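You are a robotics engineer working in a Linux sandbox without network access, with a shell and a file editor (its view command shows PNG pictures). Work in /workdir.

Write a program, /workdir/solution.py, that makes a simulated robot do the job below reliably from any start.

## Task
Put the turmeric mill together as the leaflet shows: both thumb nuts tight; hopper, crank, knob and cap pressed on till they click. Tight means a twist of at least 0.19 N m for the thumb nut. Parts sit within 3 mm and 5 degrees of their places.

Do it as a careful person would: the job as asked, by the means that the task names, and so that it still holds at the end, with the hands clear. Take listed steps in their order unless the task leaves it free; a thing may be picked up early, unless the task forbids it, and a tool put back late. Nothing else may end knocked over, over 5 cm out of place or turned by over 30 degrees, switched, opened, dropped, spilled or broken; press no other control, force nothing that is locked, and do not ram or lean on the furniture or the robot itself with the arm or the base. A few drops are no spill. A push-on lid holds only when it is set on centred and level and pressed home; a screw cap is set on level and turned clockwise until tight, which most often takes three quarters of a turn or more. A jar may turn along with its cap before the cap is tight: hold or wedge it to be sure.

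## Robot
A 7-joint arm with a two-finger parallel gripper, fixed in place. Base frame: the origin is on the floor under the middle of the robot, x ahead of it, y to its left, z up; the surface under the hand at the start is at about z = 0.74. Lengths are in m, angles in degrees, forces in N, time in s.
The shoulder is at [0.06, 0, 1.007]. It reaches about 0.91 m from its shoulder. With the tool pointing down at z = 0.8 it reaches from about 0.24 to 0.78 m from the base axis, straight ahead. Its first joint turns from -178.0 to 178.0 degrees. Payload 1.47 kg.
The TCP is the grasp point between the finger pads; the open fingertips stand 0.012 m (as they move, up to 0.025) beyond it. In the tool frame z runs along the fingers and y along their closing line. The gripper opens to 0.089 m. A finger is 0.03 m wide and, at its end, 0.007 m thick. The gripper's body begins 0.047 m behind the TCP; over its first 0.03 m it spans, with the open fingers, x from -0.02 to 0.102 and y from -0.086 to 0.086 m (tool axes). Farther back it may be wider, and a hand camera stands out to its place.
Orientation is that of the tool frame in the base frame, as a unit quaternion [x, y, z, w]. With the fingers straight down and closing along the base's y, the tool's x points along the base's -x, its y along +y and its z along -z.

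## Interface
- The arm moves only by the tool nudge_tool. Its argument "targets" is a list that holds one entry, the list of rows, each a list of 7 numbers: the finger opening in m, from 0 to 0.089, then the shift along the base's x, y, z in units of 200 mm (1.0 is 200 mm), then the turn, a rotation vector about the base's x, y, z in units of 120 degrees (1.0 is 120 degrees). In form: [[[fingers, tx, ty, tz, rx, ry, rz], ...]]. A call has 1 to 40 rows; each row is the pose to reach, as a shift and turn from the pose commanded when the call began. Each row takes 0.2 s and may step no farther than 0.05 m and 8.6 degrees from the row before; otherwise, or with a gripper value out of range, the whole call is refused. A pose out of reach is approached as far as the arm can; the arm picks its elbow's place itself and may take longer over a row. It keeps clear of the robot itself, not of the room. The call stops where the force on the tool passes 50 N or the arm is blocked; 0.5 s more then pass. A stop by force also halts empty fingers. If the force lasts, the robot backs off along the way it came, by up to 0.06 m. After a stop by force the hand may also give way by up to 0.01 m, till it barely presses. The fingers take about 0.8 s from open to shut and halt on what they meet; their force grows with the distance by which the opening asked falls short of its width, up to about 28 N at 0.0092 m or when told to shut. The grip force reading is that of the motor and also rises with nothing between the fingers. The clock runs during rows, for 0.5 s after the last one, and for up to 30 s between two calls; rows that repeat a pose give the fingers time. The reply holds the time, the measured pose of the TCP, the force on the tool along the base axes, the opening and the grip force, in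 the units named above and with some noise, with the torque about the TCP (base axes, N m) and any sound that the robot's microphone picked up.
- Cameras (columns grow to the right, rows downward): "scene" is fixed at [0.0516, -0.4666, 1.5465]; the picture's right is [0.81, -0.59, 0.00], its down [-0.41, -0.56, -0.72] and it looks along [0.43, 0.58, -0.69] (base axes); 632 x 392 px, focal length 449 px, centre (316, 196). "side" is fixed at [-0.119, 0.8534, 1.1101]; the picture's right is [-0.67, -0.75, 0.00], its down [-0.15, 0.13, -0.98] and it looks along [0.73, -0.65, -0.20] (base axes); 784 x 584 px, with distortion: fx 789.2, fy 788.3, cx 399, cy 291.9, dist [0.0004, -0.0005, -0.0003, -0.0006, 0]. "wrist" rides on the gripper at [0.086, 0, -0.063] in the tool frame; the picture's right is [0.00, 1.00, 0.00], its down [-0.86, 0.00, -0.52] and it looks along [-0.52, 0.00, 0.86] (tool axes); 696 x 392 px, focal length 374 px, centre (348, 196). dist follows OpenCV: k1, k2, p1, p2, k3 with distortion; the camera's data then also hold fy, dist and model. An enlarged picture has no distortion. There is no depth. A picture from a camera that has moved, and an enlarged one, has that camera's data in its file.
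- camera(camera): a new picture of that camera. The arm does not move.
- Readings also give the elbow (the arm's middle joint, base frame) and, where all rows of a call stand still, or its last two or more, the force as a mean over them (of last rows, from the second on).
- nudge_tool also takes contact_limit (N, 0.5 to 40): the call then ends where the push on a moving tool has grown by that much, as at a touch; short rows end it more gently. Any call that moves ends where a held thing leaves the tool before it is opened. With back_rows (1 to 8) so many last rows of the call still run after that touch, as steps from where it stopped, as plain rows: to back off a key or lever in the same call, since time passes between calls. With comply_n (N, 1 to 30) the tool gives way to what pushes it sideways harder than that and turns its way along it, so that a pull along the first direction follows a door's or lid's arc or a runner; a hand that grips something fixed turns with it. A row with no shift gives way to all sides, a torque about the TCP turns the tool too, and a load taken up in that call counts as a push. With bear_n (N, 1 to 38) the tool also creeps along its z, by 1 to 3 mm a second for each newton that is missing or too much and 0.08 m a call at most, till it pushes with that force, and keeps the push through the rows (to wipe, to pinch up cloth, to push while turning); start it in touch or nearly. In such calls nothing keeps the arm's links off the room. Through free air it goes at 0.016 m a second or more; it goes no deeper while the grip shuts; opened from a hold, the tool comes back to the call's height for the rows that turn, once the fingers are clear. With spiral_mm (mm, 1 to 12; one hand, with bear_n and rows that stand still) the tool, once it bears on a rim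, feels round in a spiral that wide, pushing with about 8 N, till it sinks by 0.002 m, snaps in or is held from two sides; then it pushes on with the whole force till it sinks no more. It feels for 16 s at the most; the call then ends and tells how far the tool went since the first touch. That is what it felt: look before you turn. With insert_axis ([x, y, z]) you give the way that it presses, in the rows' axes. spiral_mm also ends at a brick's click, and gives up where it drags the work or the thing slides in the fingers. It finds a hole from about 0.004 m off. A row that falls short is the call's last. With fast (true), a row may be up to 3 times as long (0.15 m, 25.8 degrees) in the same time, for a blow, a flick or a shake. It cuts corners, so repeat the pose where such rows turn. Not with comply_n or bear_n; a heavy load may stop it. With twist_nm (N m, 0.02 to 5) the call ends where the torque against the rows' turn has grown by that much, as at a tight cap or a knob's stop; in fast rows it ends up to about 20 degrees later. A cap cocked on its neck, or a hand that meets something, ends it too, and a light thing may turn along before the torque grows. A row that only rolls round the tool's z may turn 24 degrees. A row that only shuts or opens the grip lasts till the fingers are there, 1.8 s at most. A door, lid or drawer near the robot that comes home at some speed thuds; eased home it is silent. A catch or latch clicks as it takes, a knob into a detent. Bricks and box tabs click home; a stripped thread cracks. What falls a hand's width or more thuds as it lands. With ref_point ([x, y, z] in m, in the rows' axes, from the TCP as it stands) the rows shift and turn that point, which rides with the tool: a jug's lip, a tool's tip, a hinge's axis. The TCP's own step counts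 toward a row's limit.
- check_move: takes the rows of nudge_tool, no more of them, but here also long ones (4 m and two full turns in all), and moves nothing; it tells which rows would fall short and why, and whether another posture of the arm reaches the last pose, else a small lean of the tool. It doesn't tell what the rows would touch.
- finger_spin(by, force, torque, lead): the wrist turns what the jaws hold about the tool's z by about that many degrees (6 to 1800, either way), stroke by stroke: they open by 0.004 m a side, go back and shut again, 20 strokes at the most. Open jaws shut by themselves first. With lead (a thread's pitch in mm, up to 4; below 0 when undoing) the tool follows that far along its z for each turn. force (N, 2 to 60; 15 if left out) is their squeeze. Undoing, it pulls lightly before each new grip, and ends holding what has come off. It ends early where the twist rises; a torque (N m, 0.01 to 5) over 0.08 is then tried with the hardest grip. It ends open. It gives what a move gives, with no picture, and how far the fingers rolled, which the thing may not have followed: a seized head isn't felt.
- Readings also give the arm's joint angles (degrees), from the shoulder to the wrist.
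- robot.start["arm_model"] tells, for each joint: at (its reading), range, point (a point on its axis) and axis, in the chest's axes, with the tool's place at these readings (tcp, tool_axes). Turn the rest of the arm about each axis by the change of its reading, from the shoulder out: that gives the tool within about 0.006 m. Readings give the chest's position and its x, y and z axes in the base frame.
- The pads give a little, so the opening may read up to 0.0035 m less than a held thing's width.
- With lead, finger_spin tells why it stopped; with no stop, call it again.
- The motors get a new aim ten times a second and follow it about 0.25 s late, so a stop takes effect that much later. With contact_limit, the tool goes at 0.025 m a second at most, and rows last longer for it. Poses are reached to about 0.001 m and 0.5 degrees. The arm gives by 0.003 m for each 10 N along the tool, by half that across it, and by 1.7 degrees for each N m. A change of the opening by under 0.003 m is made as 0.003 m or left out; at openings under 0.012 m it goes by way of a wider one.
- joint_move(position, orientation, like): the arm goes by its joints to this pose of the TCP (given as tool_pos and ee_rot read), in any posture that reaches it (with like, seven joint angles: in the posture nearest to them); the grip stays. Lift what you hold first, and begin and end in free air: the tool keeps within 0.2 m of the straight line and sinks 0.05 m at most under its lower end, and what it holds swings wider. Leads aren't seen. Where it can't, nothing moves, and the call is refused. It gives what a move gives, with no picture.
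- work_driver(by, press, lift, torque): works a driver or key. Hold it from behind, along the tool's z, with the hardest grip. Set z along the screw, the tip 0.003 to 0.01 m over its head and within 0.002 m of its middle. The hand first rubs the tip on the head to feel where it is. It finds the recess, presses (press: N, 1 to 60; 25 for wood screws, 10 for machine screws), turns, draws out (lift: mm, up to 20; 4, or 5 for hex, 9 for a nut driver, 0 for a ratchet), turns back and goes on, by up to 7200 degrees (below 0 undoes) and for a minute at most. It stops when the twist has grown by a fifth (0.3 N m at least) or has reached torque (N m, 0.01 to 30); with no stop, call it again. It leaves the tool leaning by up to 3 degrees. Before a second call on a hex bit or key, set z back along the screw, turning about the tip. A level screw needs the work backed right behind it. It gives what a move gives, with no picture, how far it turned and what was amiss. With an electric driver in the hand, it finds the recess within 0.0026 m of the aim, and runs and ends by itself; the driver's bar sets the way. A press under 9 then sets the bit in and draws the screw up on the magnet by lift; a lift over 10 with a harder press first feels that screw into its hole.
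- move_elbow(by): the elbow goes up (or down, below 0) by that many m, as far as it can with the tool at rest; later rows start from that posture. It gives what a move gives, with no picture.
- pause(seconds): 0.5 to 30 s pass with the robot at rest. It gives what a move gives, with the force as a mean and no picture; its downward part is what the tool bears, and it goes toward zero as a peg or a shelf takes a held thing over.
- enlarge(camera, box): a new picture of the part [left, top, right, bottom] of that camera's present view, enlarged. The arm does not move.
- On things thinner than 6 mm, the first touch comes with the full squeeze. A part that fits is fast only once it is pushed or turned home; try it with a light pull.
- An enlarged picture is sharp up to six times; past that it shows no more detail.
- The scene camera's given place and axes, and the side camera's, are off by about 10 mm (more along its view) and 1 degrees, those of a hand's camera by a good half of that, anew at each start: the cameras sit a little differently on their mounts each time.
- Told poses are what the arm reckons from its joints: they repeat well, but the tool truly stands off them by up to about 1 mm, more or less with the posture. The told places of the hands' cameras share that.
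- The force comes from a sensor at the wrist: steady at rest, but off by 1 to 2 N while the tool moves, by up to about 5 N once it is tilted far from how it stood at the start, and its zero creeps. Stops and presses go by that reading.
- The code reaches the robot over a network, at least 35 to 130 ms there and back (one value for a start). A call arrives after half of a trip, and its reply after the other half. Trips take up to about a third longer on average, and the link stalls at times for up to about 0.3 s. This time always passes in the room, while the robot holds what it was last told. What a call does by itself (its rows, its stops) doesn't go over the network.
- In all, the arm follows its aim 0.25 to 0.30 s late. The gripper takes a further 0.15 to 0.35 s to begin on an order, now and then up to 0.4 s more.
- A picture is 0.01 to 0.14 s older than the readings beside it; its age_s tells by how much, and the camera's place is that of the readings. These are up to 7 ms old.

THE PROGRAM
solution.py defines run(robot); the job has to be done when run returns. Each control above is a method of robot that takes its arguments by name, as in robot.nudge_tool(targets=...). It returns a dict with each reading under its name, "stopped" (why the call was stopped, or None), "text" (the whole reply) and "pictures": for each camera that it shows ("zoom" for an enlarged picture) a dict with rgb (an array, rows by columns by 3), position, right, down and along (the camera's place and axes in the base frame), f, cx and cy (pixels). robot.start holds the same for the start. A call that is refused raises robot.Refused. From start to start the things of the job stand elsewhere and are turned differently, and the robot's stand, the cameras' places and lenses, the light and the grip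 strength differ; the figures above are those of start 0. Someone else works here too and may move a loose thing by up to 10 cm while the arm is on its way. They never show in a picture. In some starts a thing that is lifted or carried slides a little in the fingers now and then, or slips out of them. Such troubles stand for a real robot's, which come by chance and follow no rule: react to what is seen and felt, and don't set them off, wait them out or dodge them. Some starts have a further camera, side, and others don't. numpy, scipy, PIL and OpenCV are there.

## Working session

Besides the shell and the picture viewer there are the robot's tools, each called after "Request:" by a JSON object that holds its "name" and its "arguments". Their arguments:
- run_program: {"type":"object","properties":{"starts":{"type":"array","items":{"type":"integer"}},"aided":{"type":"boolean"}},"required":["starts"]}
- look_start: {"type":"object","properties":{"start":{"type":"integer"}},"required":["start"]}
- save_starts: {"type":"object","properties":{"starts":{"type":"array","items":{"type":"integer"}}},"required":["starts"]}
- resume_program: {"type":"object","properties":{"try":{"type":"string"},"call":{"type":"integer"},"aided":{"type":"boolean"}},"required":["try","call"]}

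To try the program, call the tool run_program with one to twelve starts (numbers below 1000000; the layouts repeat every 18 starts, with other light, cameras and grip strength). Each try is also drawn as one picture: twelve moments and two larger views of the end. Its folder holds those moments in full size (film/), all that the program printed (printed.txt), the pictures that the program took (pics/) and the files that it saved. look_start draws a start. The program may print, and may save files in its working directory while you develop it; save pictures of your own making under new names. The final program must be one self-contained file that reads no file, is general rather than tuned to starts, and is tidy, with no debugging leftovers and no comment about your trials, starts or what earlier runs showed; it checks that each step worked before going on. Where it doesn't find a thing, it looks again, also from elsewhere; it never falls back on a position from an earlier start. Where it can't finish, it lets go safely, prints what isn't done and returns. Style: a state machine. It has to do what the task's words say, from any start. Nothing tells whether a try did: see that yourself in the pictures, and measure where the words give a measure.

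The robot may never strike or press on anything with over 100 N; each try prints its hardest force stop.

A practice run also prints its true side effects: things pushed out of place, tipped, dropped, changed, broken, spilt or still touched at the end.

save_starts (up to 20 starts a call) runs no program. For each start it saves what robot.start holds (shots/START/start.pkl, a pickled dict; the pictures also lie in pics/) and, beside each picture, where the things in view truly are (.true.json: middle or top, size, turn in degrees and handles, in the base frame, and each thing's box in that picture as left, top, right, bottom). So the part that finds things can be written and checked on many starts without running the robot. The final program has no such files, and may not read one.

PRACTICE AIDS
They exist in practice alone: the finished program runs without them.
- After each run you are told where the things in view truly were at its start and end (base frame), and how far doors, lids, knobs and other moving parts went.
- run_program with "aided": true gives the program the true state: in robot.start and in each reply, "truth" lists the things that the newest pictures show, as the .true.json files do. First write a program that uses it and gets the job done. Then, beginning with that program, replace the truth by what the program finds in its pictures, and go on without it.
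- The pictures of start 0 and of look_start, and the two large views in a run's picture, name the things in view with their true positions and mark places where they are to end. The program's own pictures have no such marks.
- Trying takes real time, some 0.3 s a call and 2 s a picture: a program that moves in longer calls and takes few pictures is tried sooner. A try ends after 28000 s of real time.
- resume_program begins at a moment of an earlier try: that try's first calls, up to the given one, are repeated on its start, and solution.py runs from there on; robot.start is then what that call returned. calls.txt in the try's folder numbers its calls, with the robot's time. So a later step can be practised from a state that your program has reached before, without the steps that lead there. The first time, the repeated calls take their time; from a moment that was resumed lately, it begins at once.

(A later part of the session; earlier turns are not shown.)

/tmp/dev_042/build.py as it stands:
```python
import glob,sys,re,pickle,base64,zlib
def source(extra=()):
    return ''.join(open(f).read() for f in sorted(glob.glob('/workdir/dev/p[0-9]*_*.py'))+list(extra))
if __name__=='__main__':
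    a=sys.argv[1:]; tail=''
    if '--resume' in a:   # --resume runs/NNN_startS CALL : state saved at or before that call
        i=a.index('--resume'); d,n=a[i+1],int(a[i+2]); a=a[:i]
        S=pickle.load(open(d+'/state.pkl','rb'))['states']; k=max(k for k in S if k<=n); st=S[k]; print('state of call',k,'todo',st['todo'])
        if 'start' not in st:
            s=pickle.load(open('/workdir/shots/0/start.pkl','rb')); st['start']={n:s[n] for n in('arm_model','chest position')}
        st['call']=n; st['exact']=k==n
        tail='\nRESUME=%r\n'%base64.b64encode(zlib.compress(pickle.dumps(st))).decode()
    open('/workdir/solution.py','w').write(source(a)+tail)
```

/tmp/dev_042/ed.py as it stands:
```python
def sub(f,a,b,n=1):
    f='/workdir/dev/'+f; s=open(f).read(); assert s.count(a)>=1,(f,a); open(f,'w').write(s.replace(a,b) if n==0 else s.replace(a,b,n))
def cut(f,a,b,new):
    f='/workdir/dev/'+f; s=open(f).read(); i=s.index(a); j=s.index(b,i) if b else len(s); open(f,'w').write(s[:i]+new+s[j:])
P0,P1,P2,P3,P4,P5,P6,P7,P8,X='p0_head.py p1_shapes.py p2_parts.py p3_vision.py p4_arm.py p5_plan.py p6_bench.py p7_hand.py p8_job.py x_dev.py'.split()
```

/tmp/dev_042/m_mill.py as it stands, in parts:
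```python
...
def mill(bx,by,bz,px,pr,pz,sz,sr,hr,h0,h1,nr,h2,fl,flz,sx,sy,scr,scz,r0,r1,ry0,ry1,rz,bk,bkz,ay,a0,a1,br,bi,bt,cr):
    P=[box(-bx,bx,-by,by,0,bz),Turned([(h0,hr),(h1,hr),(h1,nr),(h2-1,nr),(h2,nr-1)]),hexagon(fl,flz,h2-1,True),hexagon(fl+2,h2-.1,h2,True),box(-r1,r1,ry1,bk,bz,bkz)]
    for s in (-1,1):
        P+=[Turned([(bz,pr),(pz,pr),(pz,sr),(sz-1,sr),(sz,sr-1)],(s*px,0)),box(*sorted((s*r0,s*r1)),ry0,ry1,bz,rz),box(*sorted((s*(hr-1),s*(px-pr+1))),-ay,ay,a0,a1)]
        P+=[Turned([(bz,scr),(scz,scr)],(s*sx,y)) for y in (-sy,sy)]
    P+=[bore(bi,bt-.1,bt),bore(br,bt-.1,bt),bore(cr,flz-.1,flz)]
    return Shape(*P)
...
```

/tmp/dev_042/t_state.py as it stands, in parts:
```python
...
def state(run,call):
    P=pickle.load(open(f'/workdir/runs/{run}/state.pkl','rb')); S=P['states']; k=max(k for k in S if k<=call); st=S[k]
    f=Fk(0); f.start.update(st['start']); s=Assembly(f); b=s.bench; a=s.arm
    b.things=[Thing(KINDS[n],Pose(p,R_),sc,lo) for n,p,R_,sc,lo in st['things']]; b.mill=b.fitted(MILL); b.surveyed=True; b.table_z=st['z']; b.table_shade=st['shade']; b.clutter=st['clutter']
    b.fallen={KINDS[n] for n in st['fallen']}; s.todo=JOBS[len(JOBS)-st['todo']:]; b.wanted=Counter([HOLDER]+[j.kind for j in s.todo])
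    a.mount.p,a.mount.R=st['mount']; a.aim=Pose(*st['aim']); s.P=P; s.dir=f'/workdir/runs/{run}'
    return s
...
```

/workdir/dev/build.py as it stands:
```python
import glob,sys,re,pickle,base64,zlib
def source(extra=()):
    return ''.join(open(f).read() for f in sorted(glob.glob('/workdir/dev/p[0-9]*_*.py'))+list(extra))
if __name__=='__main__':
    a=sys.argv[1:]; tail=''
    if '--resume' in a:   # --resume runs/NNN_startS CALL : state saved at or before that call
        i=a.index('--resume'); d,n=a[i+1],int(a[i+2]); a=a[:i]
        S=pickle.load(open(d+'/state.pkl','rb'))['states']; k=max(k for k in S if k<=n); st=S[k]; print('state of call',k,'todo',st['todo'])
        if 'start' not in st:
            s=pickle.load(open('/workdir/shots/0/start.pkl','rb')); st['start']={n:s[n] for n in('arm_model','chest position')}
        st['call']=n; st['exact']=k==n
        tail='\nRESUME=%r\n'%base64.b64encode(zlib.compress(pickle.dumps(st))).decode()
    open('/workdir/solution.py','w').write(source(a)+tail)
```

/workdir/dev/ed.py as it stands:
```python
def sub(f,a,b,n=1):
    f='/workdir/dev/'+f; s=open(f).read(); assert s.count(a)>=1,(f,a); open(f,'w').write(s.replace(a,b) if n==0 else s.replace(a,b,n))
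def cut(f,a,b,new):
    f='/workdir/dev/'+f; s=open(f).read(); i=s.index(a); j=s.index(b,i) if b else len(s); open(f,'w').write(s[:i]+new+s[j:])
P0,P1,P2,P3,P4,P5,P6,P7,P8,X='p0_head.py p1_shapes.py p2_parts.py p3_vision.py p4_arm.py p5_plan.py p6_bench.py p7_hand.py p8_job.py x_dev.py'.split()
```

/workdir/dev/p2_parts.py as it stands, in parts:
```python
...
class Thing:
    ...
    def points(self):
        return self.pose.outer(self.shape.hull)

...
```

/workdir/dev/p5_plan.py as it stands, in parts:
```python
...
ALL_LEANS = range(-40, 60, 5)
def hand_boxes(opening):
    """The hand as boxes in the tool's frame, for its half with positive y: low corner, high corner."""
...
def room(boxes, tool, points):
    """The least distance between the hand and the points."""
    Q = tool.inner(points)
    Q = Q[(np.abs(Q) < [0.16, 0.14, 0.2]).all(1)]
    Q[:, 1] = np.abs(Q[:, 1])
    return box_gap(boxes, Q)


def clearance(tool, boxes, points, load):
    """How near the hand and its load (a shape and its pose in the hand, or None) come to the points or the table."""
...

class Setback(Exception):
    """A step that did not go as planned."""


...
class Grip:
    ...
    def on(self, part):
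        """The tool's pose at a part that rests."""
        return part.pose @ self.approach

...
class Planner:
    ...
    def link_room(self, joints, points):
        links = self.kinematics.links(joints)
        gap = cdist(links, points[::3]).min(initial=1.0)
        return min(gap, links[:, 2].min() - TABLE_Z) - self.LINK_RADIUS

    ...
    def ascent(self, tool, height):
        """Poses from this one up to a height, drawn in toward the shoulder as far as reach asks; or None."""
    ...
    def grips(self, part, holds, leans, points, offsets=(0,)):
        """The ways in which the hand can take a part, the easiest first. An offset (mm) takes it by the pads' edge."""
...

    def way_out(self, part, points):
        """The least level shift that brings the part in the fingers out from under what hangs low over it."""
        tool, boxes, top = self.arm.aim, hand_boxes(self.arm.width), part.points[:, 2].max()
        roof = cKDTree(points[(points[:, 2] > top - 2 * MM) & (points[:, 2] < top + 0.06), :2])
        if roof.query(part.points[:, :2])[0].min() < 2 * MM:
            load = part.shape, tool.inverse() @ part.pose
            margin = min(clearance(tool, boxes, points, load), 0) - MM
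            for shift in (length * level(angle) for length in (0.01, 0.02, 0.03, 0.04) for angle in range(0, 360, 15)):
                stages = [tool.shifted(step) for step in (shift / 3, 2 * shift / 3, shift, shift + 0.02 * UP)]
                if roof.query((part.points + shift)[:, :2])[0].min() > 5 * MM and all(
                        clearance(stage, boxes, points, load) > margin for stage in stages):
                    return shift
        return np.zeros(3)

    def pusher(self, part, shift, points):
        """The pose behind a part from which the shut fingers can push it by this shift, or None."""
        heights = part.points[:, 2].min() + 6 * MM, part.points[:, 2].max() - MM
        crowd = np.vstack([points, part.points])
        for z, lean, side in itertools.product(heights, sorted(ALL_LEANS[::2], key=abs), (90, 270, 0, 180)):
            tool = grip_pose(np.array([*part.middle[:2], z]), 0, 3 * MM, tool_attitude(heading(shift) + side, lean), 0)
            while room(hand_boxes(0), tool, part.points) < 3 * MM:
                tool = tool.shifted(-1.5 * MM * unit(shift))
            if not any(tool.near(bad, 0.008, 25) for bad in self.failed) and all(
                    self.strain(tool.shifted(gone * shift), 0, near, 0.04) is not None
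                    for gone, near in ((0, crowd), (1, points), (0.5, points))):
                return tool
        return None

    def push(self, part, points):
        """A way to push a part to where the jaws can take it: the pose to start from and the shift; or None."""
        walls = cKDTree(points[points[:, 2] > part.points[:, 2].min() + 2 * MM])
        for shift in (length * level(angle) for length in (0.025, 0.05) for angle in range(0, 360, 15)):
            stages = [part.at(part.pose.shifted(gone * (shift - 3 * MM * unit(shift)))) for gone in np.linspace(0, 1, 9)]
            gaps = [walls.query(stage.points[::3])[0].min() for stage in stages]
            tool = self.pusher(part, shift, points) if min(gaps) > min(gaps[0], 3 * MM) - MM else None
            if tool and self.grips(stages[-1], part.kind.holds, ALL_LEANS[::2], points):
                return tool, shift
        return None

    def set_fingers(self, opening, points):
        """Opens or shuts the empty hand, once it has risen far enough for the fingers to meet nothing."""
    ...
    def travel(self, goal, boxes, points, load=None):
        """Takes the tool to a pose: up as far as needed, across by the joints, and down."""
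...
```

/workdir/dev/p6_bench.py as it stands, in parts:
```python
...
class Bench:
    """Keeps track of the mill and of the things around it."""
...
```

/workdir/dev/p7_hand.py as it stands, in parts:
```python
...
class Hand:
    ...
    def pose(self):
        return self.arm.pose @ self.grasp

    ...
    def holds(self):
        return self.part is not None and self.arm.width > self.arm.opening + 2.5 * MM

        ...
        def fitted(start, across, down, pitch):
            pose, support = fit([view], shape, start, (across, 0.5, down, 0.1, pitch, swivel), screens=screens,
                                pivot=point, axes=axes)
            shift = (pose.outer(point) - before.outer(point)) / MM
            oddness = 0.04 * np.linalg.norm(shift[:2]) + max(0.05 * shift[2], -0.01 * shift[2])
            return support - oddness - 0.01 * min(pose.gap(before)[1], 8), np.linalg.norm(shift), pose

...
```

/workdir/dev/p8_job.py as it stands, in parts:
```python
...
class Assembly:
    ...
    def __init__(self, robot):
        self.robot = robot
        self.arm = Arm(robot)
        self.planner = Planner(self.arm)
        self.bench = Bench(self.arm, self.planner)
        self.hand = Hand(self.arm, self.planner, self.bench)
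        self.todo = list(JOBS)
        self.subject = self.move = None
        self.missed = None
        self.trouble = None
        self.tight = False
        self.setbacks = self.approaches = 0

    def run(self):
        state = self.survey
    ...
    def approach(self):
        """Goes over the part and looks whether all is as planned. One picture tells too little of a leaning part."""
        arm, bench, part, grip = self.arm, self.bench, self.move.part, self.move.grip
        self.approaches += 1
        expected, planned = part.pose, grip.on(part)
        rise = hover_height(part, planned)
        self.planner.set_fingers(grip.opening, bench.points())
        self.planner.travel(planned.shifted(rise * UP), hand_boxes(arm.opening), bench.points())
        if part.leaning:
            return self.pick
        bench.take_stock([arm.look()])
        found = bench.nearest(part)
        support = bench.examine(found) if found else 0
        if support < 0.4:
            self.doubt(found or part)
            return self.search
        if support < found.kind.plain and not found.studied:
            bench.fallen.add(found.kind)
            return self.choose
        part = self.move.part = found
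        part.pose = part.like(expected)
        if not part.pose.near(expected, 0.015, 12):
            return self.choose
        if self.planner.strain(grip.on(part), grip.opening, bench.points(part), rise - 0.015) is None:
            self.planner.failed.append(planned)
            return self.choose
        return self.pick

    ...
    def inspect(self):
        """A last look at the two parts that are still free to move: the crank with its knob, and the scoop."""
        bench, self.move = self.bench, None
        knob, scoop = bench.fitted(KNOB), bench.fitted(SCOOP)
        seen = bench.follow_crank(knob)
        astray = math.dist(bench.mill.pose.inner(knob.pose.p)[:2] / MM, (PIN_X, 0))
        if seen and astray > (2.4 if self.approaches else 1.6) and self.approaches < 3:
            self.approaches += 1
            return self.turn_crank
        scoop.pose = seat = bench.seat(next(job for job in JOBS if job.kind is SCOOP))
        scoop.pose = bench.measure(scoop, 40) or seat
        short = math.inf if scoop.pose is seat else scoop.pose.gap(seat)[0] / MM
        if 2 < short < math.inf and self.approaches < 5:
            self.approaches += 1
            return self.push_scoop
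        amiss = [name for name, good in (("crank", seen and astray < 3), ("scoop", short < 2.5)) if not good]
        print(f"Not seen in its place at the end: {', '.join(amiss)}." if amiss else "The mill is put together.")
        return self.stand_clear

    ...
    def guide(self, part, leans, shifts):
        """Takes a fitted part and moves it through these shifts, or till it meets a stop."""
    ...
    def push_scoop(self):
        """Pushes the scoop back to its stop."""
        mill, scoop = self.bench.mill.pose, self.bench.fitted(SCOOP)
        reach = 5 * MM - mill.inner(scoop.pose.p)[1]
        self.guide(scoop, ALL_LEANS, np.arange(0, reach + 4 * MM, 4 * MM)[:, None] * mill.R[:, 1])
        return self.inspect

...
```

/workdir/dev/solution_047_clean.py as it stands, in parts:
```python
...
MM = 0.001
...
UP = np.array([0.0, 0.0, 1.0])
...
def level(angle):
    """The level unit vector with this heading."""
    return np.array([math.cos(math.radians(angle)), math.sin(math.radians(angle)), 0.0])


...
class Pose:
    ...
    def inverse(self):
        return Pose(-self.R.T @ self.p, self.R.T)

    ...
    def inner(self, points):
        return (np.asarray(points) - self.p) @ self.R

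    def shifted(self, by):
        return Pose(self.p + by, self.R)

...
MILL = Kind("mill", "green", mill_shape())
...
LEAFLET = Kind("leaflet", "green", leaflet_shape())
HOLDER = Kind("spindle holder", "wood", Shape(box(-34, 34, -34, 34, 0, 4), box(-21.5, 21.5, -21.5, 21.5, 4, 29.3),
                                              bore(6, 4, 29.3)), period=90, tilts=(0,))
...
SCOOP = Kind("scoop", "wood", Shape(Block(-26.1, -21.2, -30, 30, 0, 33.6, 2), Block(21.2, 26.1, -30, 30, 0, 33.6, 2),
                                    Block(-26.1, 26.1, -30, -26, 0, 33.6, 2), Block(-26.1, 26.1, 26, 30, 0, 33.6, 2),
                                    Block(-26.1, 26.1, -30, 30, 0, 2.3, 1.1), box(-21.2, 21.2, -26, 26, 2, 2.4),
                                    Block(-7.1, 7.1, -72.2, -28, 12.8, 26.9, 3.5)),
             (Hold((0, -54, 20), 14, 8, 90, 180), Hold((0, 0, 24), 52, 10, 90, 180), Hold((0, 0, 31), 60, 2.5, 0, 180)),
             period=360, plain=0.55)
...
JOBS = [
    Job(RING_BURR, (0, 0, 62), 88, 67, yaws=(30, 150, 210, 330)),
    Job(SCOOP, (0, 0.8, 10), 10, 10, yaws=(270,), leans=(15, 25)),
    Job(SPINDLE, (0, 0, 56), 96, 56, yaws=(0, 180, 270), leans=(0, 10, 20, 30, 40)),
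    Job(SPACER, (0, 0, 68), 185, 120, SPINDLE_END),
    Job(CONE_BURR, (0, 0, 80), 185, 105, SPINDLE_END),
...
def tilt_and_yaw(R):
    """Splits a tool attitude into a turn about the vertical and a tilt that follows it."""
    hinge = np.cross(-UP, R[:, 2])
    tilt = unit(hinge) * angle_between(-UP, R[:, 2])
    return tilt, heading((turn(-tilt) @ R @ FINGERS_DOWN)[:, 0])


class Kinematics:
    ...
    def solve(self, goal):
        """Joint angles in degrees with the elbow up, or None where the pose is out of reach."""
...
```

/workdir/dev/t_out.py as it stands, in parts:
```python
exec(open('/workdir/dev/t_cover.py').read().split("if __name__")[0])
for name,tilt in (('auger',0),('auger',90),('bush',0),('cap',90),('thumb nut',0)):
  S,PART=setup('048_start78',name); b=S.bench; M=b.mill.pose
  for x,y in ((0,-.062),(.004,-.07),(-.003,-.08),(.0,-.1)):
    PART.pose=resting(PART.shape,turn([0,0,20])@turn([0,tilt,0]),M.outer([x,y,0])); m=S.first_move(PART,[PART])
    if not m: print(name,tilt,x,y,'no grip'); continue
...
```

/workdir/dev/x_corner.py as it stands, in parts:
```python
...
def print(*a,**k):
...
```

```bash
cd /workdir && cp dev/solution_047_clean.py solution.py; for d in runs/055_* runs/056_*; do echo $d; grep -E "CORNER|PUSH|== pick|!!|study .* tilt|Error" $d/log.txt | cut -c1-130 | head -40; done
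```

```text
runs/055_start60
== pick bush #252 t 399.4 [0.706, -0.148, 0.74] tilt 0 lean 0 cost 0.41 seat
CORNER F+ True
  study bush #286 [0.606, -0.003, 0.749] tilt 0 -> 0  0.74 s004
PUSH [ 26.99 -61.64   8.8 ] (array([-24.99999885,   0.00758751,   0.        ]), (array([ -0., -50.,   0.]), 180.0), np.float64(30.
  study bush #339 [0.608, 0.018, 0.749] tilt 0 -> 0  0.71 s007
== pick bush #339 t 567.6 [0.608, 0.018, 0.74] tilt 0 lean 50 cost 10.5 [ 0.52 -0.07  0.74]
  study bush #363 [0.525, -0.073, 0.749] tilt 0 -> 0  0.66 s010
== pick bush #363 t 610.8 [0.525, -0.073, 0.74] tilt 0 lean 0 cost 0.44 seat
CORNER F- True
  study bush #397 [0.605, 0.051, 0.749] tilt 0 -> 0  0.52 s014
PUSH [-26.82 -62.99   8.8 ] (array([ 17.67230353, -17.6830339 ,   0.        ]), (array([-35.35533906, -35.35533906,   0.        ])
  study bush #417 [0.597, 0.037, 0.749] tilt 0 -> 0  0.74 s016
== pick bush #417 t 733.9 [0.597, 0.037, 0.74] tilt 0 lean 40 cost 7.24 [0.51 0.12 0.74]
!! recover the bush is caught under something #430 753.9 [ -6.1 -67.8  50.3]
  study bush #440 [0.595, 0.036, 0.749] tilt 0 -> 0  0.76 s018
== pick bush #440 t 771.0 [0.595, 0.036, 0.74] tilt 0 lean 40 cost 11.52 [0.51 0.12 0.74]
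!! recover the bush is caught under something #453 792.2 [ -6.2 -65.7  49.6]
  study bush #463 [0.594, 0.037, 0.749] tilt 1 -> 0  0.67 s020
== pick bush #463 t 809.1 [0.594, 0.037, 0.74] tilt 0 lean 40 cost 16.5 [0.51 0.12 0.74]
!! recover the bush is caught under something #476 829.9 [ -6.7 -67.   50.7]
  study bush #486 [0.593, 0.037, 0.749] tilt 0 -> 0  0.73 s022
== pick bush #486 t 846.8 [0.593, 0.037, 0.74] tilt 0 lean 50 cost 19.18 [0.51 0.12 0.74]
!! recover the bush is caught under something #499 869.0 [-10.2 -74.2  53.5]
  study bush #509 [0.583, 0.041, 0.749] tilt 0 -> 0  0.86 s024
== pick bush #509 t 886.1 [0.583, 0.041, 0.74] tilt 0 lean 50 cost 7.0 [0.51 0.12 0.74]
  study bush #532 [0.514, 0.122, 0.749] tilt 0 -> 0  0.69 s027
== pick bush #532 t 923.0 [0.514, 0.122, 0.74] tilt 0 lean 0 cost 0.4 seat
CORNER B+ True
  study bush #567 [0.734, -0.014, 0.749] tilt 0 -> 0  0.51 s031
== pick bush #567 t 981.6 [0.734, -0.014, 0.74] tilt 0 lean -10 cost 6.21 [ 0.55 -0.1   0.74]
  study bush #590 [0.549, -0.104, 0.749] tilt 0 -> 0  0.74 s034
== pick bush #590 t 1027.8 [0.549, -0.104, 0.74] tilt 0 lean 0 cost 0.42 seat
runs/056_start60
== pick auger #159 t 251.4 [0.727, 0.164, 0.74] tilt 0 lean 0 cost 1.24 seat
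CORNER F+ True
  study auger #194 [0.607, -0.002, 0.75] tilt 0 -> 0  0.51 s004
PUSH [ 26.31 -60.37  10.  ] (array([-24.99999885,   0.00758751,   0.        ]), (array([ -0., -40.,   0.]), 180.0), np.float64(31.
  study auger #240 [0.607, 0.021, 0.75] tilt 90 -> 0  0.61 s006
== pick auger #240 t 419.7 [0.607, 0.021, 0.74] tilt 0 lean 40 cost 9.9 [0.51 0.12 0.74]
  study auger #263 [0.514, 0.122, 0.75] tilt 0 -> 0  0.37 s009
== pick auger #263 t 459.8 [0.514, 0.122, 0.74] tilt 0 lean 0 cost 0.4 seat
CORNER F- True
  study auger #298 [0.606, 0.051, 0.75] tilt 0 -> 0  0.56 s013
PUSH [-26.15 -61.48  10.  ] (array([24.99999885, -0.00758751,  0.        ]), (array([ -0., -40.,   0.]), 180.0), np.float64(31.615
  study auger #343 [0.606, 0.029, 0.75] tilt 0 -> 0  0.6 s015
== pick auger #343 t 622.4 [0.606, 0.029, 0.74] tilt 0 lean 40 cost 9.22 [0.51 0.12 0.74]
  study auger #368 [0.514, 0.122, 0.75] tilt 0 -> 0  0.37 s018
== pick auger #368 t 662.8 [0.514, 0.122, 0.74] tilt 0 lean 0 cost 0.4 seat
CORNER B+ True
  study auger #403 [0.733, -0.014, 0.75] tilt 0 -> 0  0.37 s022
== pick auger #403 t 720.9 [0.733, -0.014, 0.74] tilt 0 lean 0 cost 1.21 [0.51 0.12 0.74]
  study auger #424 [0.514, 0.122, 0.75] tilt 0 -> 0  0.38 s025
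== pick auger #424 t 762.2 [0.514, 0.122, 0.74] tilt 0 lean 0 cost 0.4 seat
CORNER L False
  study auger #450 [0.74, 0.099, 0.75] tilt 0 -> 0  0.36 s029
== pick auger #450 t 801.7 [0.74, 0.099, 0.74] tilt 0 lean 0 cost 3.39 seat
```

```bash
cd /workdir && python3 - <<'E'
exec(open('/workdir/dev/ed.py').read())
cut(P5,'    def way_out(self, part, points):','    def pusher(','''    def way_out(self, part, points):
        """The least level shift that brings the fingers and the part in them out from under what hangs low over them."""
        tool, boxes, top = self.arm.aim, hand_boxes(self.arm.width), part.points[:, 2].max()
        roof = points[(points[:, 2] > top - 2 * MM) & (points[:, 2] < top + 0.06)]
        plan = cKDTree(roof[:, :2])

        def shaft(shift):
            gaps = [room(boxes[:2], tool.shifted(shift + rise * UP), roof) for rise in np.arange(0, 0.05, 0.005)]
            return min(*gaps, plan.query((part.points + shift)[:, :2])[0].min())

        if shaft(np.zeros(3)) < 1.5 * MM:
            load = part.shape, tool.inverse() @ part.pose
            margin = min(clearance(tool, boxes, points, load), 0) - MM
            for shift in (length * level(angle) for length in (0.01, 0.02, 0.03, 0.04) for angle in range(0, 360, 15)):
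                if shaft(shift) > 4 * MM and all(clearance(tool.shifted(gone * shift), boxes, points, load) > margin
                                                 for gone in (0.25, 0.5, 0.75, 1)):
                    return shift
        return np.zeros(3)

''')
sub(P8,'''        if 2 < short < math.inf and self.approaches < 5:
            self.approaches += 1
            return self.push_scoop
''','''        if short > 2 and self.pushes < 2:
            self.pushes += 1
            return self.push_scoop
''')
sub(P8,"        self.setbacks = self.approaches = 0\n\n    def run","        self.setbacks = self.approaches = self.pushes = 0\n\n    def run")
sub(P8,"reach = 5 * MM - mill.inner(scoop.pose.p)[1]","reach = 0.015 - mill.inner(scoop.pose.p)[1]")
s=open('/workdir/dev/t_out.py').read().replace("((0,-.062),(.004,-.07),(-.003,-.08),(.0,-.1))","((0,-.062),(-.012,-.071),(.014,-.066),(.03,-.08))").replace("('auger',90),","")
open('/workdir/dev/t_out.py','w').write(s)
E
OMP_NUM_THREADS=1 timeout 500 python3 dev/t_out.py | tr '\n' ';'; echo; sed -n '/^SCOOP = /,/^SPINDLE/p' dev/p2_parts.py | tail -4; sed -n '/def inspect/,/def stand_clear/p' dev/p8_job.py; python3 -c "
import pickle;print(sorted(pickle.load(open('/workdir/runs/048_start78/state.pkl','rb'))['states'])[-2:])"; python3 dev/build.py dev/x_dev.py --resume runs/048_start78 759
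```

```text
auger 0 0 -0.062 lean 40 [ -0. -40.   0.];auger 0 -0.012 -0.071 lean 50 [-14. -14.   0.];auger 0 0.014 -0.066 no grip;auger 0 0.03 -0.08 lean 0 [0. 0. 0.];bush 0 0 -0.062 lean 50 [  8. -29.   0.];bush 0 -0.012 -0.071 lean 40 [-14. -14.   0.];bush 0 0.014 -0.066 no grip;bush 0 0.03 -0.08 lean 20 [0. 0. 0.];cap 90 0 -0.062 lean -25 [ -0. -40.   0.];cap 90 -0.012 -0.071 lean -30 [-10. -17.   0.];cap 90 0.014 -0.066 no grip;cap 90 0.03 -0.08 lean 55 [0. 0. 0.];thumb nut 0 0 -0.062 lean 50 [  8. -29.   0.];thumb nut 0 -0.012 -0.071 lean 40 [-14. -14.   0.];thumb nut 0 0.014 -0.066 no grip;thumb nut 0 0.03 -0.08 lean 20 [0. 0. 0.];
                                    Block(-7.1, 7.1, -72.2, -28, 12.8, 26.9, 3.5)),
             (Hold((0, -54, 20), 14, 8, 90, 180), Hold((0, 0, 24), 52, 10, 90, 180), Hold((0, 0, 31), 60, 2.5, 0, 180)),
             period=360, plain=0.55)
SPINDLE = Kind("spindle", "steel", Shape(Turned([(0, 4), (1, 5), (119.5, 5), (119.5, 3.5), (128, 3.5), (129, 2.5)])),
    def inspect(self):
        """A last look at the two parts that are still free to move: the crank with its knob, and the scoop."""
        bench, self.move = self.bench, None
        knob, scoop = bench.fitted(KNOB), bench.fitted(SCOOP)
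        seen = bench.follow_crank(knob)
        astray = math.dist(bench.mill.pose.inner(knob.pose.p)[:2] / MM, (PIN_X, 0))
        if seen and astray > (2.4 if self.approaches else 1.6) and self.approaches < 3:
            self.approaches += 1
            return self.turn_crank
        scoop.pose = seat = bench.seat(next(job for job in JOBS if job.kind is SCOOP))
        scoop.pose = bench.measure(scoop, 40) or seat
        short = math.inf if scoop.pose is seat else scoop.pose.gap(seat)[0] / MM
        if short > 2 and self.pushes < 2:
            self.pushes += 1
            return self.push_scoop
        amiss = [name for name, good in (("crank", seen and astray < 3), ("scoop", short < 2.5)) if not good]
        print(f"Not seen in its place at the end: {', '.join(amiss)}." if amiss else "The mill is put together.")
        return self.stand_clear

    def stand_clear(self):
[714, 759]
state of call 759 todo 0
```

Request:
{"name": "resume_program", "arguments": {"try": "runs/048_start78", "call": 759}}

```text
start 78: the program ran to its end; ended at 1496 s after 10 calls; force stops 0; side effects: none; picture: runs/057_start78/film.png
truly, at the start (base frame, m): catch scoop middle [0.456, 0.073, 0.757], turned 59.0 degrees; six-sided ring burr middle [0.629, 0.327, 0.757], turned -42.0 degrees; mill spindle middle [0.644, 0.194, 0.808], turned -97.0 degrees; brass spacer middle [0.703, 0.277, 0.746], turned -159.0 degrees; cone burr middle [0.574, 0.432, 0.753], turned -135.0 degrees; feed auger middle [0.728, 0.164, 0.75], turned -99.0 degrees; bearing bridge middle [0.517, -0.065, 0.745], turned -81.0 degrees; flanged bush middle [0.707, -0.147, 0.749], turned -80.0 degrees; fineness ring middle [0.683, -0.437, 0.745], turned -76.0 degrees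; brass hopper middle [0.881, -0.098, 0.762], turned -23.0 degrees; thumb nut middle [0.769, -0.238, 0.747], turned 152.0 degrees; thumb nut middle [0.893, -0.223, 0.747], turned 53.0 degrees; mill crank middle [0.633, -0.145, 0.752], turned 81.0 degrees; crank knob middle [0.709, -0.32, 0.753], turned -29.0 degrees; red spindle cap middle [0.429, -0.164, 0.747], turned -123.0 degrees; spindle holder middle [0.644, 0.194, 0.755], turned -97.0 degrees
truly, at the end (base frame, m): catch scoop middle [0.646, 0.024, 0.767], turned -90.0 degrees; six-sided ring burr middle [0.668, 0.025, 0.819], turned -30.0 degrees; mill spindle middle [0.668, 0.024, 0.861], turned -21.0 degrees; brass spacer middle [0.668, 0.025, 0.814], turned -110.0 degrees; cone burr middle [0.668, 0.025, 0.833], turned -88.0 degrees; feed auger middle [0.668, 0.024, 0.857], turned -65.0 degrees; bearing bridge middle [0.668, 0.025, 0.879], turned 90.0 degrees; flanged bush middle [0.668, 0.024, 0.884], turned 135.0 degrees; fineness ring middle [0.668, 0.024, 0.898], turned 35.0 degrees; brass hopper middle [0.668, 0.025, 0.842], turned 98.0 degrees; thumb nut middle [0.668, 0.075, 0.891], turned -123.0 degrees; thumb nut middle [0.668, -0.025, 0.891], turned -166.0 degrees; mill crank middle [0.667, -0.008, 0.916], turned -92.0 degrees; crank knob middle [0.666, -0.042, 0.931], turned 179.0 degrees; red spindle cap middle [0.668, 0.024, 0.924], turned -5.0 degrees; spindle holder middle [0.644, 0.194, 0.755], turned -97.0 degrees
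The mill is put together.
```

```bash
cd /workdir && cp dev/solution_047_clean.py solution.py; cut -c1-170 runs/057_*/log.txt
```

```text
  inspect  #760 t 1486.5
  follow knob True [ 66.75  -1.23 172.  ] 90.0 s001
  measure scoop 1 [ 0.17 -1.36  0.  ] [ 0.   0.  -0.3] 0.79 s002
END t 1495.8 cpu 0.42 todo 0
```

```bash
cd /workdir && cat > dev/x_blind.py <<'E'

_m=Bench.measure
def measure(s,part,short):
    LAST['m']=LAST.get('m',0)+1
    return None if LAST['m']==1 else _m(s,part,short)
Bench.measure=measure
E
python3 dev/build.py dev/x_dev.py dev/x_blind.py --resume runs/048_start78 759
```

```text
state of call 759 todo 0
```

Request:
{"name": "resume_program", "arguments": {"try": "runs/048_start78", "call": 759}}

```text
start 78: the program ran to its end; ended at 1556 s after 49 calls; force stops 0; side effects: none; picture: runs/058_start78/film.png
truly, at the start (base frame, m): catch scoop middle [0.456, 0.073, 0.757], turned 59.0 degrees; six-sided ring burr middle [0.629, 0.327, 0.757], turned -42.0 degrees; mill spindle middle [0.644, 0.194, 0.808], turned -97.0 degrees; brass spacer middle [0.703, 0.277, 0.746], turned -159.0 degrees; cone burr middle [0.574, 0.432, 0.753], turned -135.0 degrees; feed auger middle [0.728, 0.164, 0.75], turned -99.0 degrees; bearing bridge middle [0.517, -0.065, 0.745], turned -81.0 degrees; flanged bush middle [0.707, -0.147, 0.749], turned -80.0 degrees; fineness ring middle [0.683, -0.437, 0.745], turned -76.0 degrees; brass hopper middle [0.881, -0.098, 0.762], turned -23.0 degrees; thumb nut middle [0.769, -0.238, 0.747], turned 152.0 degrees; thumb nut middle [0.893, -0.223, 0.747], turned 53.0 degrees; mill crank middle [0.633, -0.145, 0.752], turned 81.0 degrees; crank knob middle [0.709, -0.32, 0.753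], turned -29.0 degrees; red spindle cap middle [0.429, -0.164, 0.747], turned -123.0 degrees; spindle holder middle [0.644, 0.194, 0.755], turned -97.0 degrees
truly, at the end (base frame, m): catch scoop middle [0.646, 0.024, 0.767], turned -90.0 degrees; six-sided ring burr middle [0.668, 0.025, 0.819], turned -30.0 degrees; cone burr middle [0.668, 0.025, 0.833], turned -88.0 degrees; feed auger middle [0.668, 0.025, 0.857], turned -65.0 degrees; bearing bridge middle [0.668, 0.025, 0.879], turned 90.0 degrees; flanged bush middle [0.668, 0.025, 0.884], turned 135.0 degrees; fineness ring middle [0.668, 0.025, 0.898], turned 35.0 degrees; brass hopper middle [0.668, 0.025, 0.842], turned 98.0 degrees; thumb nut middle [0.668, 0.075, 0.891], turned -123.0 degrees; thumb nut middle [0.668, -0.025, 0.891], turned -166.0 degrees; mill crank middle [0.668, -0.007, 0.916], turned -91.0 degrees; crank knob middle [0.667, -0.042, 0.932], turned 179.0 degrees; red spindle cap middle [0.668, 0.024, 0.924], turned -4.0 degrees; spindle holder middle [0.644, 0.194, 0.755], turned -97.0 degrees
! 1490  no clear way for the arm
! 1512  no clear way for the arm
The mill is put together.
```

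```bash
cd /workdir && cut -c1-170 runs/058_*/log.txt; python3 dev/build.py dev/x_dev.py dev/x_corner.py --resume runs/046_start60 251
```

```text
  inspect  #760 t 1486.5
  follow knob True [ 66.55  -1.46 172.  ] 90.0 s001
  push_scoop  #763 t 1488.4
!! recover no clear way for the arm #764 1490.4 [ 87.1   1.6 282.4]
  inspect  #765 t 1492.0
  follow knob True [ 66.68  -1.29 172.  ] 90.0 s002
  measure scoop 1 [ 0.11 -1.62  0.  ] [ 0.1  0.1 -0.3] 0.79 s003
  measure scoop 2 [ 0.55 -0.62  1.14] [ 0.1  0.  -0.2] 0.41 s004
  measure scoop 3 [ 0.22 -1.79  0.95] [-0.   0.2  0.1] 0.68 s005
  push_scoop  #778 t 1508.8
!! recover no clear way for the arm #779 1512.7 [ -2.3  30.6 238. ]
  inspect  #780 t 1514.0
  follow knob True [ 67.83  -1.99 172.  ] 90.0 s006
  turn_crank  #783 t 1517.6
   #788 nudge_ 5 t 1525.6 [ 67.9  -1.6 190.4] F [ 0.   0.4 -0.1] w 42.0  
   #790 nudge_ 8 t 1529.2 [ 66.4  -0.4 172.4] F [ 0.4 -2.2  1.2] w 26.0  
  inspect  #792 t 1532.0
  follow knob True [ 65.67  -0.09 172.  ] 89.78 s007
  measure scoop 1 [ 0.12 -1.67  0.  ] [ 0.1  0.  -0.2] 0.78 s008
  measure scoop 2 [-0.39 -3.81  0.81] [-0.1  0.2  0.8] 0.5 s009
  measure scoop 3 [ 0.14 -1.95  0.62] [-0.1  0.2  0.4] 0.73 s010
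END t 1556.0 cpu 10.79 todo 0
state of call 251 todo 7
```

Request:
{"name": "resume_program", "arguments": {"try": "runs/046_start60", "call": 251}}

```text
start 60: the program ran to its end; ended at 1235 s after 435 calls; force stops 0; side effects: none; picture: runs/059_start60/film.png
truly, at the start (base frame, m): catch scoop middle [0.456, 0.073, 0.757], turned 59.0 degrees; six-sided ring burr middle [0.629, 0.327, 0.757], turned -42.0 degrees; mill spindle middle [0.644, 0.194, 0.808], turned -97.0 degrees; brass spacer middle [0.703, 0.277, 0.746], turned -159.0 degrees; cone burr middle [0.574, 0.432, 0.753], turned -135.0 degrees; feed auger middle [0.728, 0.164, 0.75], turned -99.0 degrees; bearing bridge middle [0.517, -0.065, 0.745], turned -81.0 degrees; flanged bush middle [0.707, -0.147, 0.749], turned -80.0 degrees; fineness ring middle [0.683, -0.437, 0.745], turned -76.0 degrees; brass hopper middle [0.881, -0.098, 0.762], turned -23.0 degrees; thumb nut middle [0.769, -0.238, 0.747], turned 152.0 degrees; thumb nut middle [0.893, -0.223, 0.747], turned 53.0 degrees; mill crank middle [0.633, -0.145, 0.752], turned 81.0 degrees; crank knob middle [0.71, -0.32, 0.753], turned -29.0 degrees; red spindle cap middle [0.429, -0.164, 0.747], turned -123.0 degrees
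truly, at the end (base frame, m): catch scoop middle [0.647, 0.025, 0.767], turned -91.0 degrees; mill spindle middle [0.668, 0.025, 0.861], turned -21.0 degrees; feed auger middle [0.668, 0.025, 0.857], turned -64.0 degrees; bearing bridge middle [0.668, 0.025, 0.879], turned 90.0 degrees; flanged bush middle [0.55, -0.103, 0.749], turned -83.0 degrees; fineness ring middle [0.683, -0.437, 0.745], turned -76.0 degrees; brass hopper middle [0.668, 0.025, 0.842], turned 97.0 degrees; thumb nut middle [0.769, -0.238, 0.747], turned 152.0 degrees; thumb nut middle [0.893, -0.223, 0.747], turned 53.0 degrees; mill crank middle [0.633, -0.145, 0.752], turned 81.0 degrees; crank knob middle [0.71, -0.32, 0.753], turned -29.0 degrees; red spindle cap middle [0.429, -0.164, 0.747], turned -123.0 degrees; spindle holder middle [0.644, 0.194, 0.755], turned -97.0 degrees; lemon scent wick middle [0.588, -0.5, 0.758], turned -90.0 degrees
F+ in P OK 4 16; F- in P OK 1 8; B+ in noP noP OK 2 8; L no set-down; OK 0 0;
```

```bash
cd /workdir && cp dev/solution_047_clean.py solution.py; grep -E "CORNER|PUSH|!!|Error" runs/059_*/log.txt | cut -c1-130 | head -20
```

```text
CORNER F+ True
PUSH [ 26.13 -62.08   8.8 ] (array([-24.99999885,   0.00758751,   0.        ]), (array([ -0., -50.,   0.]), 180.0), np.float64(30.
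!! recover the bush is caught under something #363 606.4 [  4.8 -52.8  52.7]
!! recover the bush is caught under something #389 650.6 [  2.7 -60.6  52.2]
!! recover the bush is caught under something #412 687.4 [  5.  -55.   51.7]
!! recover what the fingers met is not as wide as the bush #430 723.3 [ -1.7 -54.6  23.8]
CORNER F- True
PUSH [-27.1 -60.9   8.8] (array([ 17.67230353, -17.6830339 ,   0.        ]), (array([-28.28427125, -28.28427125,   0.        ]), -
!! recover what the fingers met is not as wide as the bush #561 975.8 [ -5.2 -65.1  20.6]
CORNER B+ True
PUSH [38.16 61.94  8.8 ] None
!! recover there is no way to take the bush #627 1089.2 [ 67.   90.1 188.3]
PUSH [38.09 61.68  8.8 ] None
!! recover there is no way to take the bush #639 1133.4 [ 66.9  90.  188.6]
```

```bash
cd /workdir && sed -n '/CORNER F+/,/CORNER F-/p' runs/059_*/log.txt | grep -E "study .* tilt|== pick|nudge_|!!|found" | sed -E 's/stopped in row ([0-9]+): (.{20}).*/stop\1 \2/' | cut -c1-140 | sed -n '4,26p'; cat > dev/t_sc.py <<'E'
exec(open('/workdir/dev/t_state.py').read())
KINDS={k.name:k for k in [MILL,LEAFLET,HOLDER]+[j.kind for j in JOBS]}
s=state('048_start78',759); b=s.bench; pl=s.planner; part=b.fitted(SCOOP)
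for g in pl.grips(part,part.kind.holds[:1],ALL_LEANS,b.points(part))[:8]:
    goal=g.on(part).shifted(.04*UP); bx=hand_boxes(g.opening); out=[]
    for h in goal.p[2]+np.arange(0,.34,.06):
        d=pl.ascent(goal,h); out.append(None if not d else round(1000*min(clearance(d[-1],bx,b.points(),None),pl.link_room(pl.kinematics.solve(d[-1]),b.points()))))
    print(g.lean,round(tilt_and_yaw(goal.R)[1]),round(g.cost,1),out)
E
OMP_NUM_THREADS=1 python3 dev/t_sc.py
```

```text
  study bush #350 [0.608, 0.019, 0.749] tilt 0 -> 0  0.68 s006
== pick bush #350 t 582.6 [0.608, 0.019, 0.74] tilt 0 lean 50 cost 10.3 [ 0.52 -0.07  0.74]
  found [-0.19  0.07 -0.  ] [0. 0. 0.] 0.89 s007
   #358 nudge_ 5 t 597.4 [  5.3 -52.5  22.6] F [ 0.6  1.  -0.4] w 38.5  
   #360 nudge_ 10 t 601.6 [ -5.  -87.7   0.4] F [0.8 0.6 0.3] w 22.9 stop9 the force on the too
   #361 nudge_ 10 t 603.8 [  5.2 -60.3  -0.1] F [ 0.8  1.3 -0.5] w 22.9  
!! recover the bush is caught under something #363 606.4 [  4.8 -52.8  52.7]
  study bush #376 [0.608, 0.019, 0.749] tilt 0 -> 0  0.59 s008
== pick bush #376 t 629.1 [0.608, 0.019, 0.74] tilt 0 lean 50 cost 11.4 [ 0.52 -0.07  0.74]
  found [ 0.   -0.11 -0.  ] [0. 0. 0.] 0.83 s009
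   #384 nudge_ 5 t 643.9 [  1.8 -54.1  22.5] F [1.2 0.5 0. ] w 38.5  
   #386 nudge_ 10 t 646.7 [  5.2 -66.6   0.1] F [-7.5  1.3  2.9] w 23.3 stop4 the force on the too
   #387 nudge_ 10 t 648.0 [  5.3 -67.    0.3] F [0.2 1.8 0.1] w 23.3 stop3 the force on the too
!! recover the bush is caught under something #389 650.6 [  2.7 -60.6  52.2]
  study bush #399 [0.605, 0.021, 0.749] tilt 1 -> 0  0.52 s010
== pick bush #399 t 665.7 [0.605, 0.021, 0.74] tilt 0 lean 50 cost 13.61 [ 0.52 -0.07  0.74]
  found [-0.16  0.15 -0.  ] [0. 0. 0.] 0.77 s011
   #407 nudge_ 5 t 679.4 [  4.3 -55.4  22.6] F [ 0.4  0.6 -0.6] w 39.2  
   #409 nudge_ 10 t 683.2 [ -4.9 -77.9   0. ] F [ 0.1 -0.1 -0.3] w 21.5 stop7 the force on the too
   #410 nudge_ 10 t 684.8 [  0.9 -61.5  -0.1] F [-0.7  3.9  0.3] w 21.5  
!! recover the bush is caught under something #412 687.4 [  5.  -55.   51.7]
  study bush #422 [0.607, 0.022, 0.751] tilt 0 -> 4 LEANING 0.47 s012
== pick bush #422 t 706.0 [0.608, 0.022, 0.742] tilt 4 lean 50 cost 15.11 [ 0.52 -0.07  0.74]
-25 0 6.2 [9, None, None, None, None, None]
-25 0 7.6 [7, None, None, None, None, None]
50 -180 9.9 [8, 12, 31, 50, 50, 50]
45 -180 10.4 [8, 12, 30, 50, 50, 50]
55 -180 10.6 [9, 12, 33, 50, 50, 50]
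50 -180 11.3 [7, 11, 30, 50, 50, 50]
45 -180 11.4 [6, 11, 28, 50, 50, 50]
55 -180 11.9 [7, 11, 32, 50, 50, 50]
```

```bash
cd /workdir && python3 - <<'E'
exec(open('/workdir/dev/ed.py').read())
cut(P5,'    def way_out(self, part, points):','    def pusher(','''    def way_out(self, part, points):
        """The level shift that best brings the fingers and the part in them out from under what hangs low over them."""
        tool, boxes, top = self.arm.aim, hand_boxes(self.arm.width), part.points[:, 2].max()
        roof = points[(points[:, 2] > top - 2 * MM) & (points[:, 2] < top + 0.06)]
        plan, walls = cKDTree(roof[:, :2]), walls_about(part, points)

        def shaft(shift):
            gaps = [room(boxes[:2], tool.shifted(shift + rise * UP), roof) for rise in np.arange(0, 0.05, 0.005)]
            return min(*gaps, plan.query((part.points + shift)[:, :2])[0].min())

        def ease(shift):
            gaps = [min(room(boxes, tool.shifted(step), points), walls.query(part.points + step)[0].min(), 3 * MM)
                    for step in np.linspace(0.1, 1, 10)[:, None] * shift]
            return np.mean(gaps) + min(gaps) - np.linalg.norm(shift) / 50

        if shaft(np.zeros(3)) > 1.5 * MM:
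            return np.zeros(3)
        shifts = [length * level(angle) for length in (0.01, 0.02, 0.03, 0.04) for angle in range(0, 360, 10)]
        return max((shift for shift in shifts if shaft(shift) > 4 * MM), key=ease, default=np.zeros(3))

''')
sub(P5,'''        walls = cKDTree(points[points[:, 2] > part.points[:, 2].min() + 2 * MM])
''','''        walls = walls_about(part, points)
''')
sub(P5,'''class Setback(Exception):''','''def walls_about(part, points):
    """Those of the points that a part can run into as it slides."""
    return cKDTree(points[points[:, 2] > part.points[:, 2].min() + 2 * MM])


class Setback(Exception):''')
sub(P8,"self.guide(scoop, ALL_LEANS, ","self.guide(scoop, range(30, 60, 5), ")
sub(P8,'''        self.planner.set_fingers(grip.opening, bench.points())
        self.planner.travel(planned.shifted(rise * UP), hand_boxes(arm.opening), bench.points())
        if part.leaning:''','''        self.planner.set_fingers(grip.opening, bench.points())
        self.planner.failed.append(planned)
        self.planner.travel(planned.shifted(rise * UP), hand_boxes(arm.opening), bench.points())
        self.planner.failed.pop()
        if part.leaning:''')
s=open('/workdir/dev/t_out.py').read().replace("((0,-.062),(-.012,-.071),(.014,-.066),(.03,-.08))","((0,-.062),(-.012,-.071),(.005,-.06))")
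open('/workdir/dev/t_out.py','w').write(s)
E
OMP_NUM_THREADS=1 timeout 500 python3 dev/t_out.py | tr '\n' ';'; python3 dev/build.py dev/x_dev.py dev/x_blind.py --resume runs/048_start78 759
```

```text
auger 0 0 -0.062 lean 40 [ -0. -40.   0.];auger 0 -0.012 -0.071 lean 50 [-20. -35.   0.];auger 0 0.005 -0.06 lean 40 [ -7. -39.   0.];bush 0 0 -0.062 lean 50 [ 14. -38.   0.];bush 0 -0.012 -0.071 lean 40 [ -0. -40.   0.];bush 0 0.005 -0.06 lean 50 [ -0. -40.   0.];cap 90 0 -0.062 lean -25 [ 14. -38.   0.];cap 90 -0.012 -0.071 lean -30 [-20. -35.   0.];cap 90 0.005 -0.06 lean 50 [ -7. -39.   0.];thumb nut 0 0 -0.062 lean 50 [ 14. -38.   0.];thumb nut 0 -0.012 -0.071 lean 40 [ -0. -40.   0.];thumb nut 0 0.005 -0.06 lean 50 [ -7. -39.   0.];state of call 759 todo 0
```

Request:
{"name": "resume_program", "arguments": {"try": "runs/048_start78", "call": 759}}

```text
start 78: the program ran to its end; ended at 1569 s after 53 calls; force stops 1, the hardest at 61 N; side effects: none; picture: runs/060_start78/film.png
truly, at the start (base frame, m): catch scoop middle [0.456, 0.073, 0.757], turned 59.0 degrees; six-sided ring burr middle [0.629, 0.327, 0.757], turned -42.0 degrees; mill spindle middle [0.644, 0.194, 0.808], turned -97.0 degrees; brass spacer middle [0.703, 0.277, 0.746], turned -159.0 degrees; cone burr middle [0.574, 0.432, 0.753], turned -135.0 degrees; feed auger middle [0.728, 0.164, 0.75], turned -99.0 degrees; bearing bridge middle [0.517, -0.065, 0.745], turned -81.0 degrees; flanged bush middle [0.707, -0.147, 0.749], turned -80.0 degrees; fineness ring middle [0.683, -0.437, 0.745], turned -76.0 degrees; brass hopper middle [0.881, -0.098, 0.762], turned -23.0 degrees; thumb nut middle [0.769, -0.238, 0.747], turned 152.0 degrees; thumb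 nut middle [0.893, -0.223, 0.747], turned 53.0 degrees; mill crank middle [0.633, -0.145, 0.752], turned 81.0 degrees; crank knob middle [0.709, -0.32, 0.753], turned -29.0 degrees; red spindle cap middle [0.429, -0.164, 0.747], turned -123.0 degrees; spindle holder middle [0.644, 0.194, 0.755], turned -97.0 degrees
truly, at the end (base frame, m): catch scoop middle [0.647, 0.025, 0.767], turned -90.0 degrees; six-sided ring burr middle [0.668, 0.025, 0.819], turned -30.0 degrees; feed auger middle [0.668, 0.025, 0.857], turned -65.0 degrees; bearing bridge middle [0.668, 0.025, 0.879], turned 90.0 degrees; flanged bush middle [0.668, 0.025, 0.884], turned 135.0 degrees; fineness ring middle [0.668, 0.025, 0.898], turned 35.0 degrees; brass hopper middle [0.672, 0.024, 0.846], turned 98.0 degrees; thumb nut middle [0.668, 0.075, 0.891], turned -123.0 degrees; thumb nut middle [0.668, -0.025, 0.891], turned -166.0 degrees; mill crank middle [0.668, -0.007, 0.916], turned -90.0 degrees; crank knob middle [0.668, -0.042, 0.931], turned 179.0 degrees; red spindle cap middle [0.668, 0.024, 0.924], turned -3.0 degrees; spindle holder middle [0.644, 0.194, 0.755], turned -97.0 degrees
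! 1496  the arm was stopped on its way (stopped in row 9: the force on the too
The mill is put together.
```

```bash
cd /workdir && cut -c1-150 runs/060_*/log.txt; python3 dev/build.py dev/x_dev.py dev/x_corner.py --resume runs/046_start60 251
```

```text
  inspect  #760 t 1486.5
  follow knob True [ 66.55  -1.46 172.  ] 90.0 s001
  push_scoop  #763 t 1488.4
   #766 nudge_ t 1496.5 [  1.  -36.8 111.3] F [0.3 0.3 0.1] w 26.0 stopped in row 9: the force on the tool passed its limit at  {'heard': 'pop'}
!! recover the arm was stopped on its way (stopped in row 9: the force on the tool passed its limit at 61 N (the readings are from after the stop); th
  inspect  #767 t 1497.8
  follow knob True [ 67.59  -2.28 172.  ] 87.0 s002
  turn_crank  #771 t 1505.1
   #776 nudge_ 5 t 1513.2 [ 67.8  -2.3 190.5] F [0.  0.5 0. ] w 42.0  
   #778 nudge_ 8 t 1516.8 [ 66.5   0.  172.8] F [ 0.2 -2.2  1.7] w 26.0  
  inspect  #780 t 1519.6
  follow knob True [ 66.14   0.68 172.  ] 89.78 s003
  measure scoop 1 [ 0.7  -0.74  0.  ] [ 0.1 -0.  -1. ] 0.37 s004
  measure scoop 2 [-0.47 -3.96  0.8 ] [-0.1  0.3  0.7] 0.5 s005
  measure scoop 3 [ 0.27 -0.48  0.74] [-0.   0.1 -0.1] 0.44 s006
  push_scoop  #794 t 1538.7
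   #799 nudge_ 5 t 1550.7 [ -0.1 -42.3  33.7] F [ 0.3  0.7 -0.3] w 30.4  
   #801 nudge_ 8 t 1553.7 [0.1 2.2 9.8] F [-0.2  0.4 -0.1] w 14.0 stopped in row 4: the force on the tool changed by as much a 
  inspect  #803 t 1556.5
  follow knob True [ 67.59  -0.08 172.  ] 89.78 s007
  measure scoop 1 [-0.28 -0.5   0.  ] [-0.  0. -0.] 0.79 s008
END t 1569.2 cpu 7.6 todo 0
state of call 251 todo 7
```

Request:
{"name": "resume_program", "arguments": {"try": "runs/046_start60", "call": 251}}

```text
start 60: the program ran to its end; ended at 956 s after 294 calls; force stops 0; side effects: none; picture: runs/061_start60/film.png
truly, at the start (base frame, m): catch scoop middle [0.456, 0.073, 0.757], turned 59.0 degrees; six-sided ring burr middle [0.629, 0.327, 0.757], turned -42.0 degrees; mill spindle middle [0.644, 0.194, 0.808], turned -97.0 degrees; brass spacer middle [0.703, 0.277, 0.746], turned -159.0 degrees; cone burr middle [0.574, 0.432, 0.753], turned -135.0 degrees; feed auger middle [0.728, 0.164, 0.75], turned -99.0 degrees; bearing bridge middle [0.517, -0.065, 0.745], turned -81.0 degrees; flanged bush middle [0.707, -0.147, 0.749], turned -80.0 degrees; fineness ring middle [0.683, -0.437, 0.745], turned -76.0 degrees; brass hopper middle [0.881, -0.098, 0.762], turned -23.0 degrees; thumb nut middle [0.769, -0.238, 0.747], turned 152.0 degrees; thumb nut middle [0.893, -0.223, 0.747], turned 53.0 degrees; mill crank middle [0.633, -0.145, 0.752], turned 81.0 degrees; crank knob middle [0.71, -0.32, 0.753], turned -29.0 degrees; red spindle cap middle [0.429, -0.164, 0.747], turned -123.0 degrees
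truly, at the end (base frame, m): catch scoop middle [0.645, 0.025, 0.767], turned -90.0 degrees; mill spindle middle [0.668, 0.025, 0.861], turned -21.0 degrees; feed auger middle [0.668, 0.025, 0.857], turned -64.0 degrees; bearing bridge middle [0.668, 0.025, 0.879], turned 90.0 degrees; flanged bush middle [0.55, -0.104, 0.749], turned -82.0 degrees; fineness ring middle [0.683, -0.437, 0.745], turned -76.0 degrees; brass hopper middle [0.668, 0.025, 0.842], turned 97.0 degrees; thumb nut middle [0.769, -0.238, 0.747], turned 152.0 degrees; thumb nut middle [0.893, -0.223, 0.747], turned 53.0 degrees; mill crank middle [0.633, -0.145, 0.752], turned 81.0 degrees; crank knob middle [0.71, -0.32, 0.753], turned -29.0 degrees; red spindle cap middle [0.429, -0.164, 0.747], turned -123.0 degrees; spindle holder middle [0.644, 0.194, 0.755], turned -97.0 degrees; lemon scent wick middle [0.588, -0.5, 0.758], turned -90.0 degrees
F+ in P OK 0 6; F- in P OK 1 8; B+ in OK 0 4; L no set-down; OK 0 0;
```

```bash
cd /workdir && cp dev/solution_047_clean.py solution.py; grep -E "CORNER|PUSH|!!|Error" runs/061_*/log.txt | cut -c1-110 | head -20
```

```text
CORNER F+ True
PUSH [ 26.71 -61.25   8.8 ] (array([-24.99999885,   0.00758751,   0.        ]), (array([ -0., -50.,   0.]), 18
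CORNER F- True
PUSH [-26.42 -62.71   8.8 ] (array([ 17.67230353, -17.6830339 ,   0.        ]), (array([-35.35533906, -35.3553
!! recover the arm was stopped on its way (stopped in row 9: the held thing left the tool; the commanded pose 
CORNER B+ True
```

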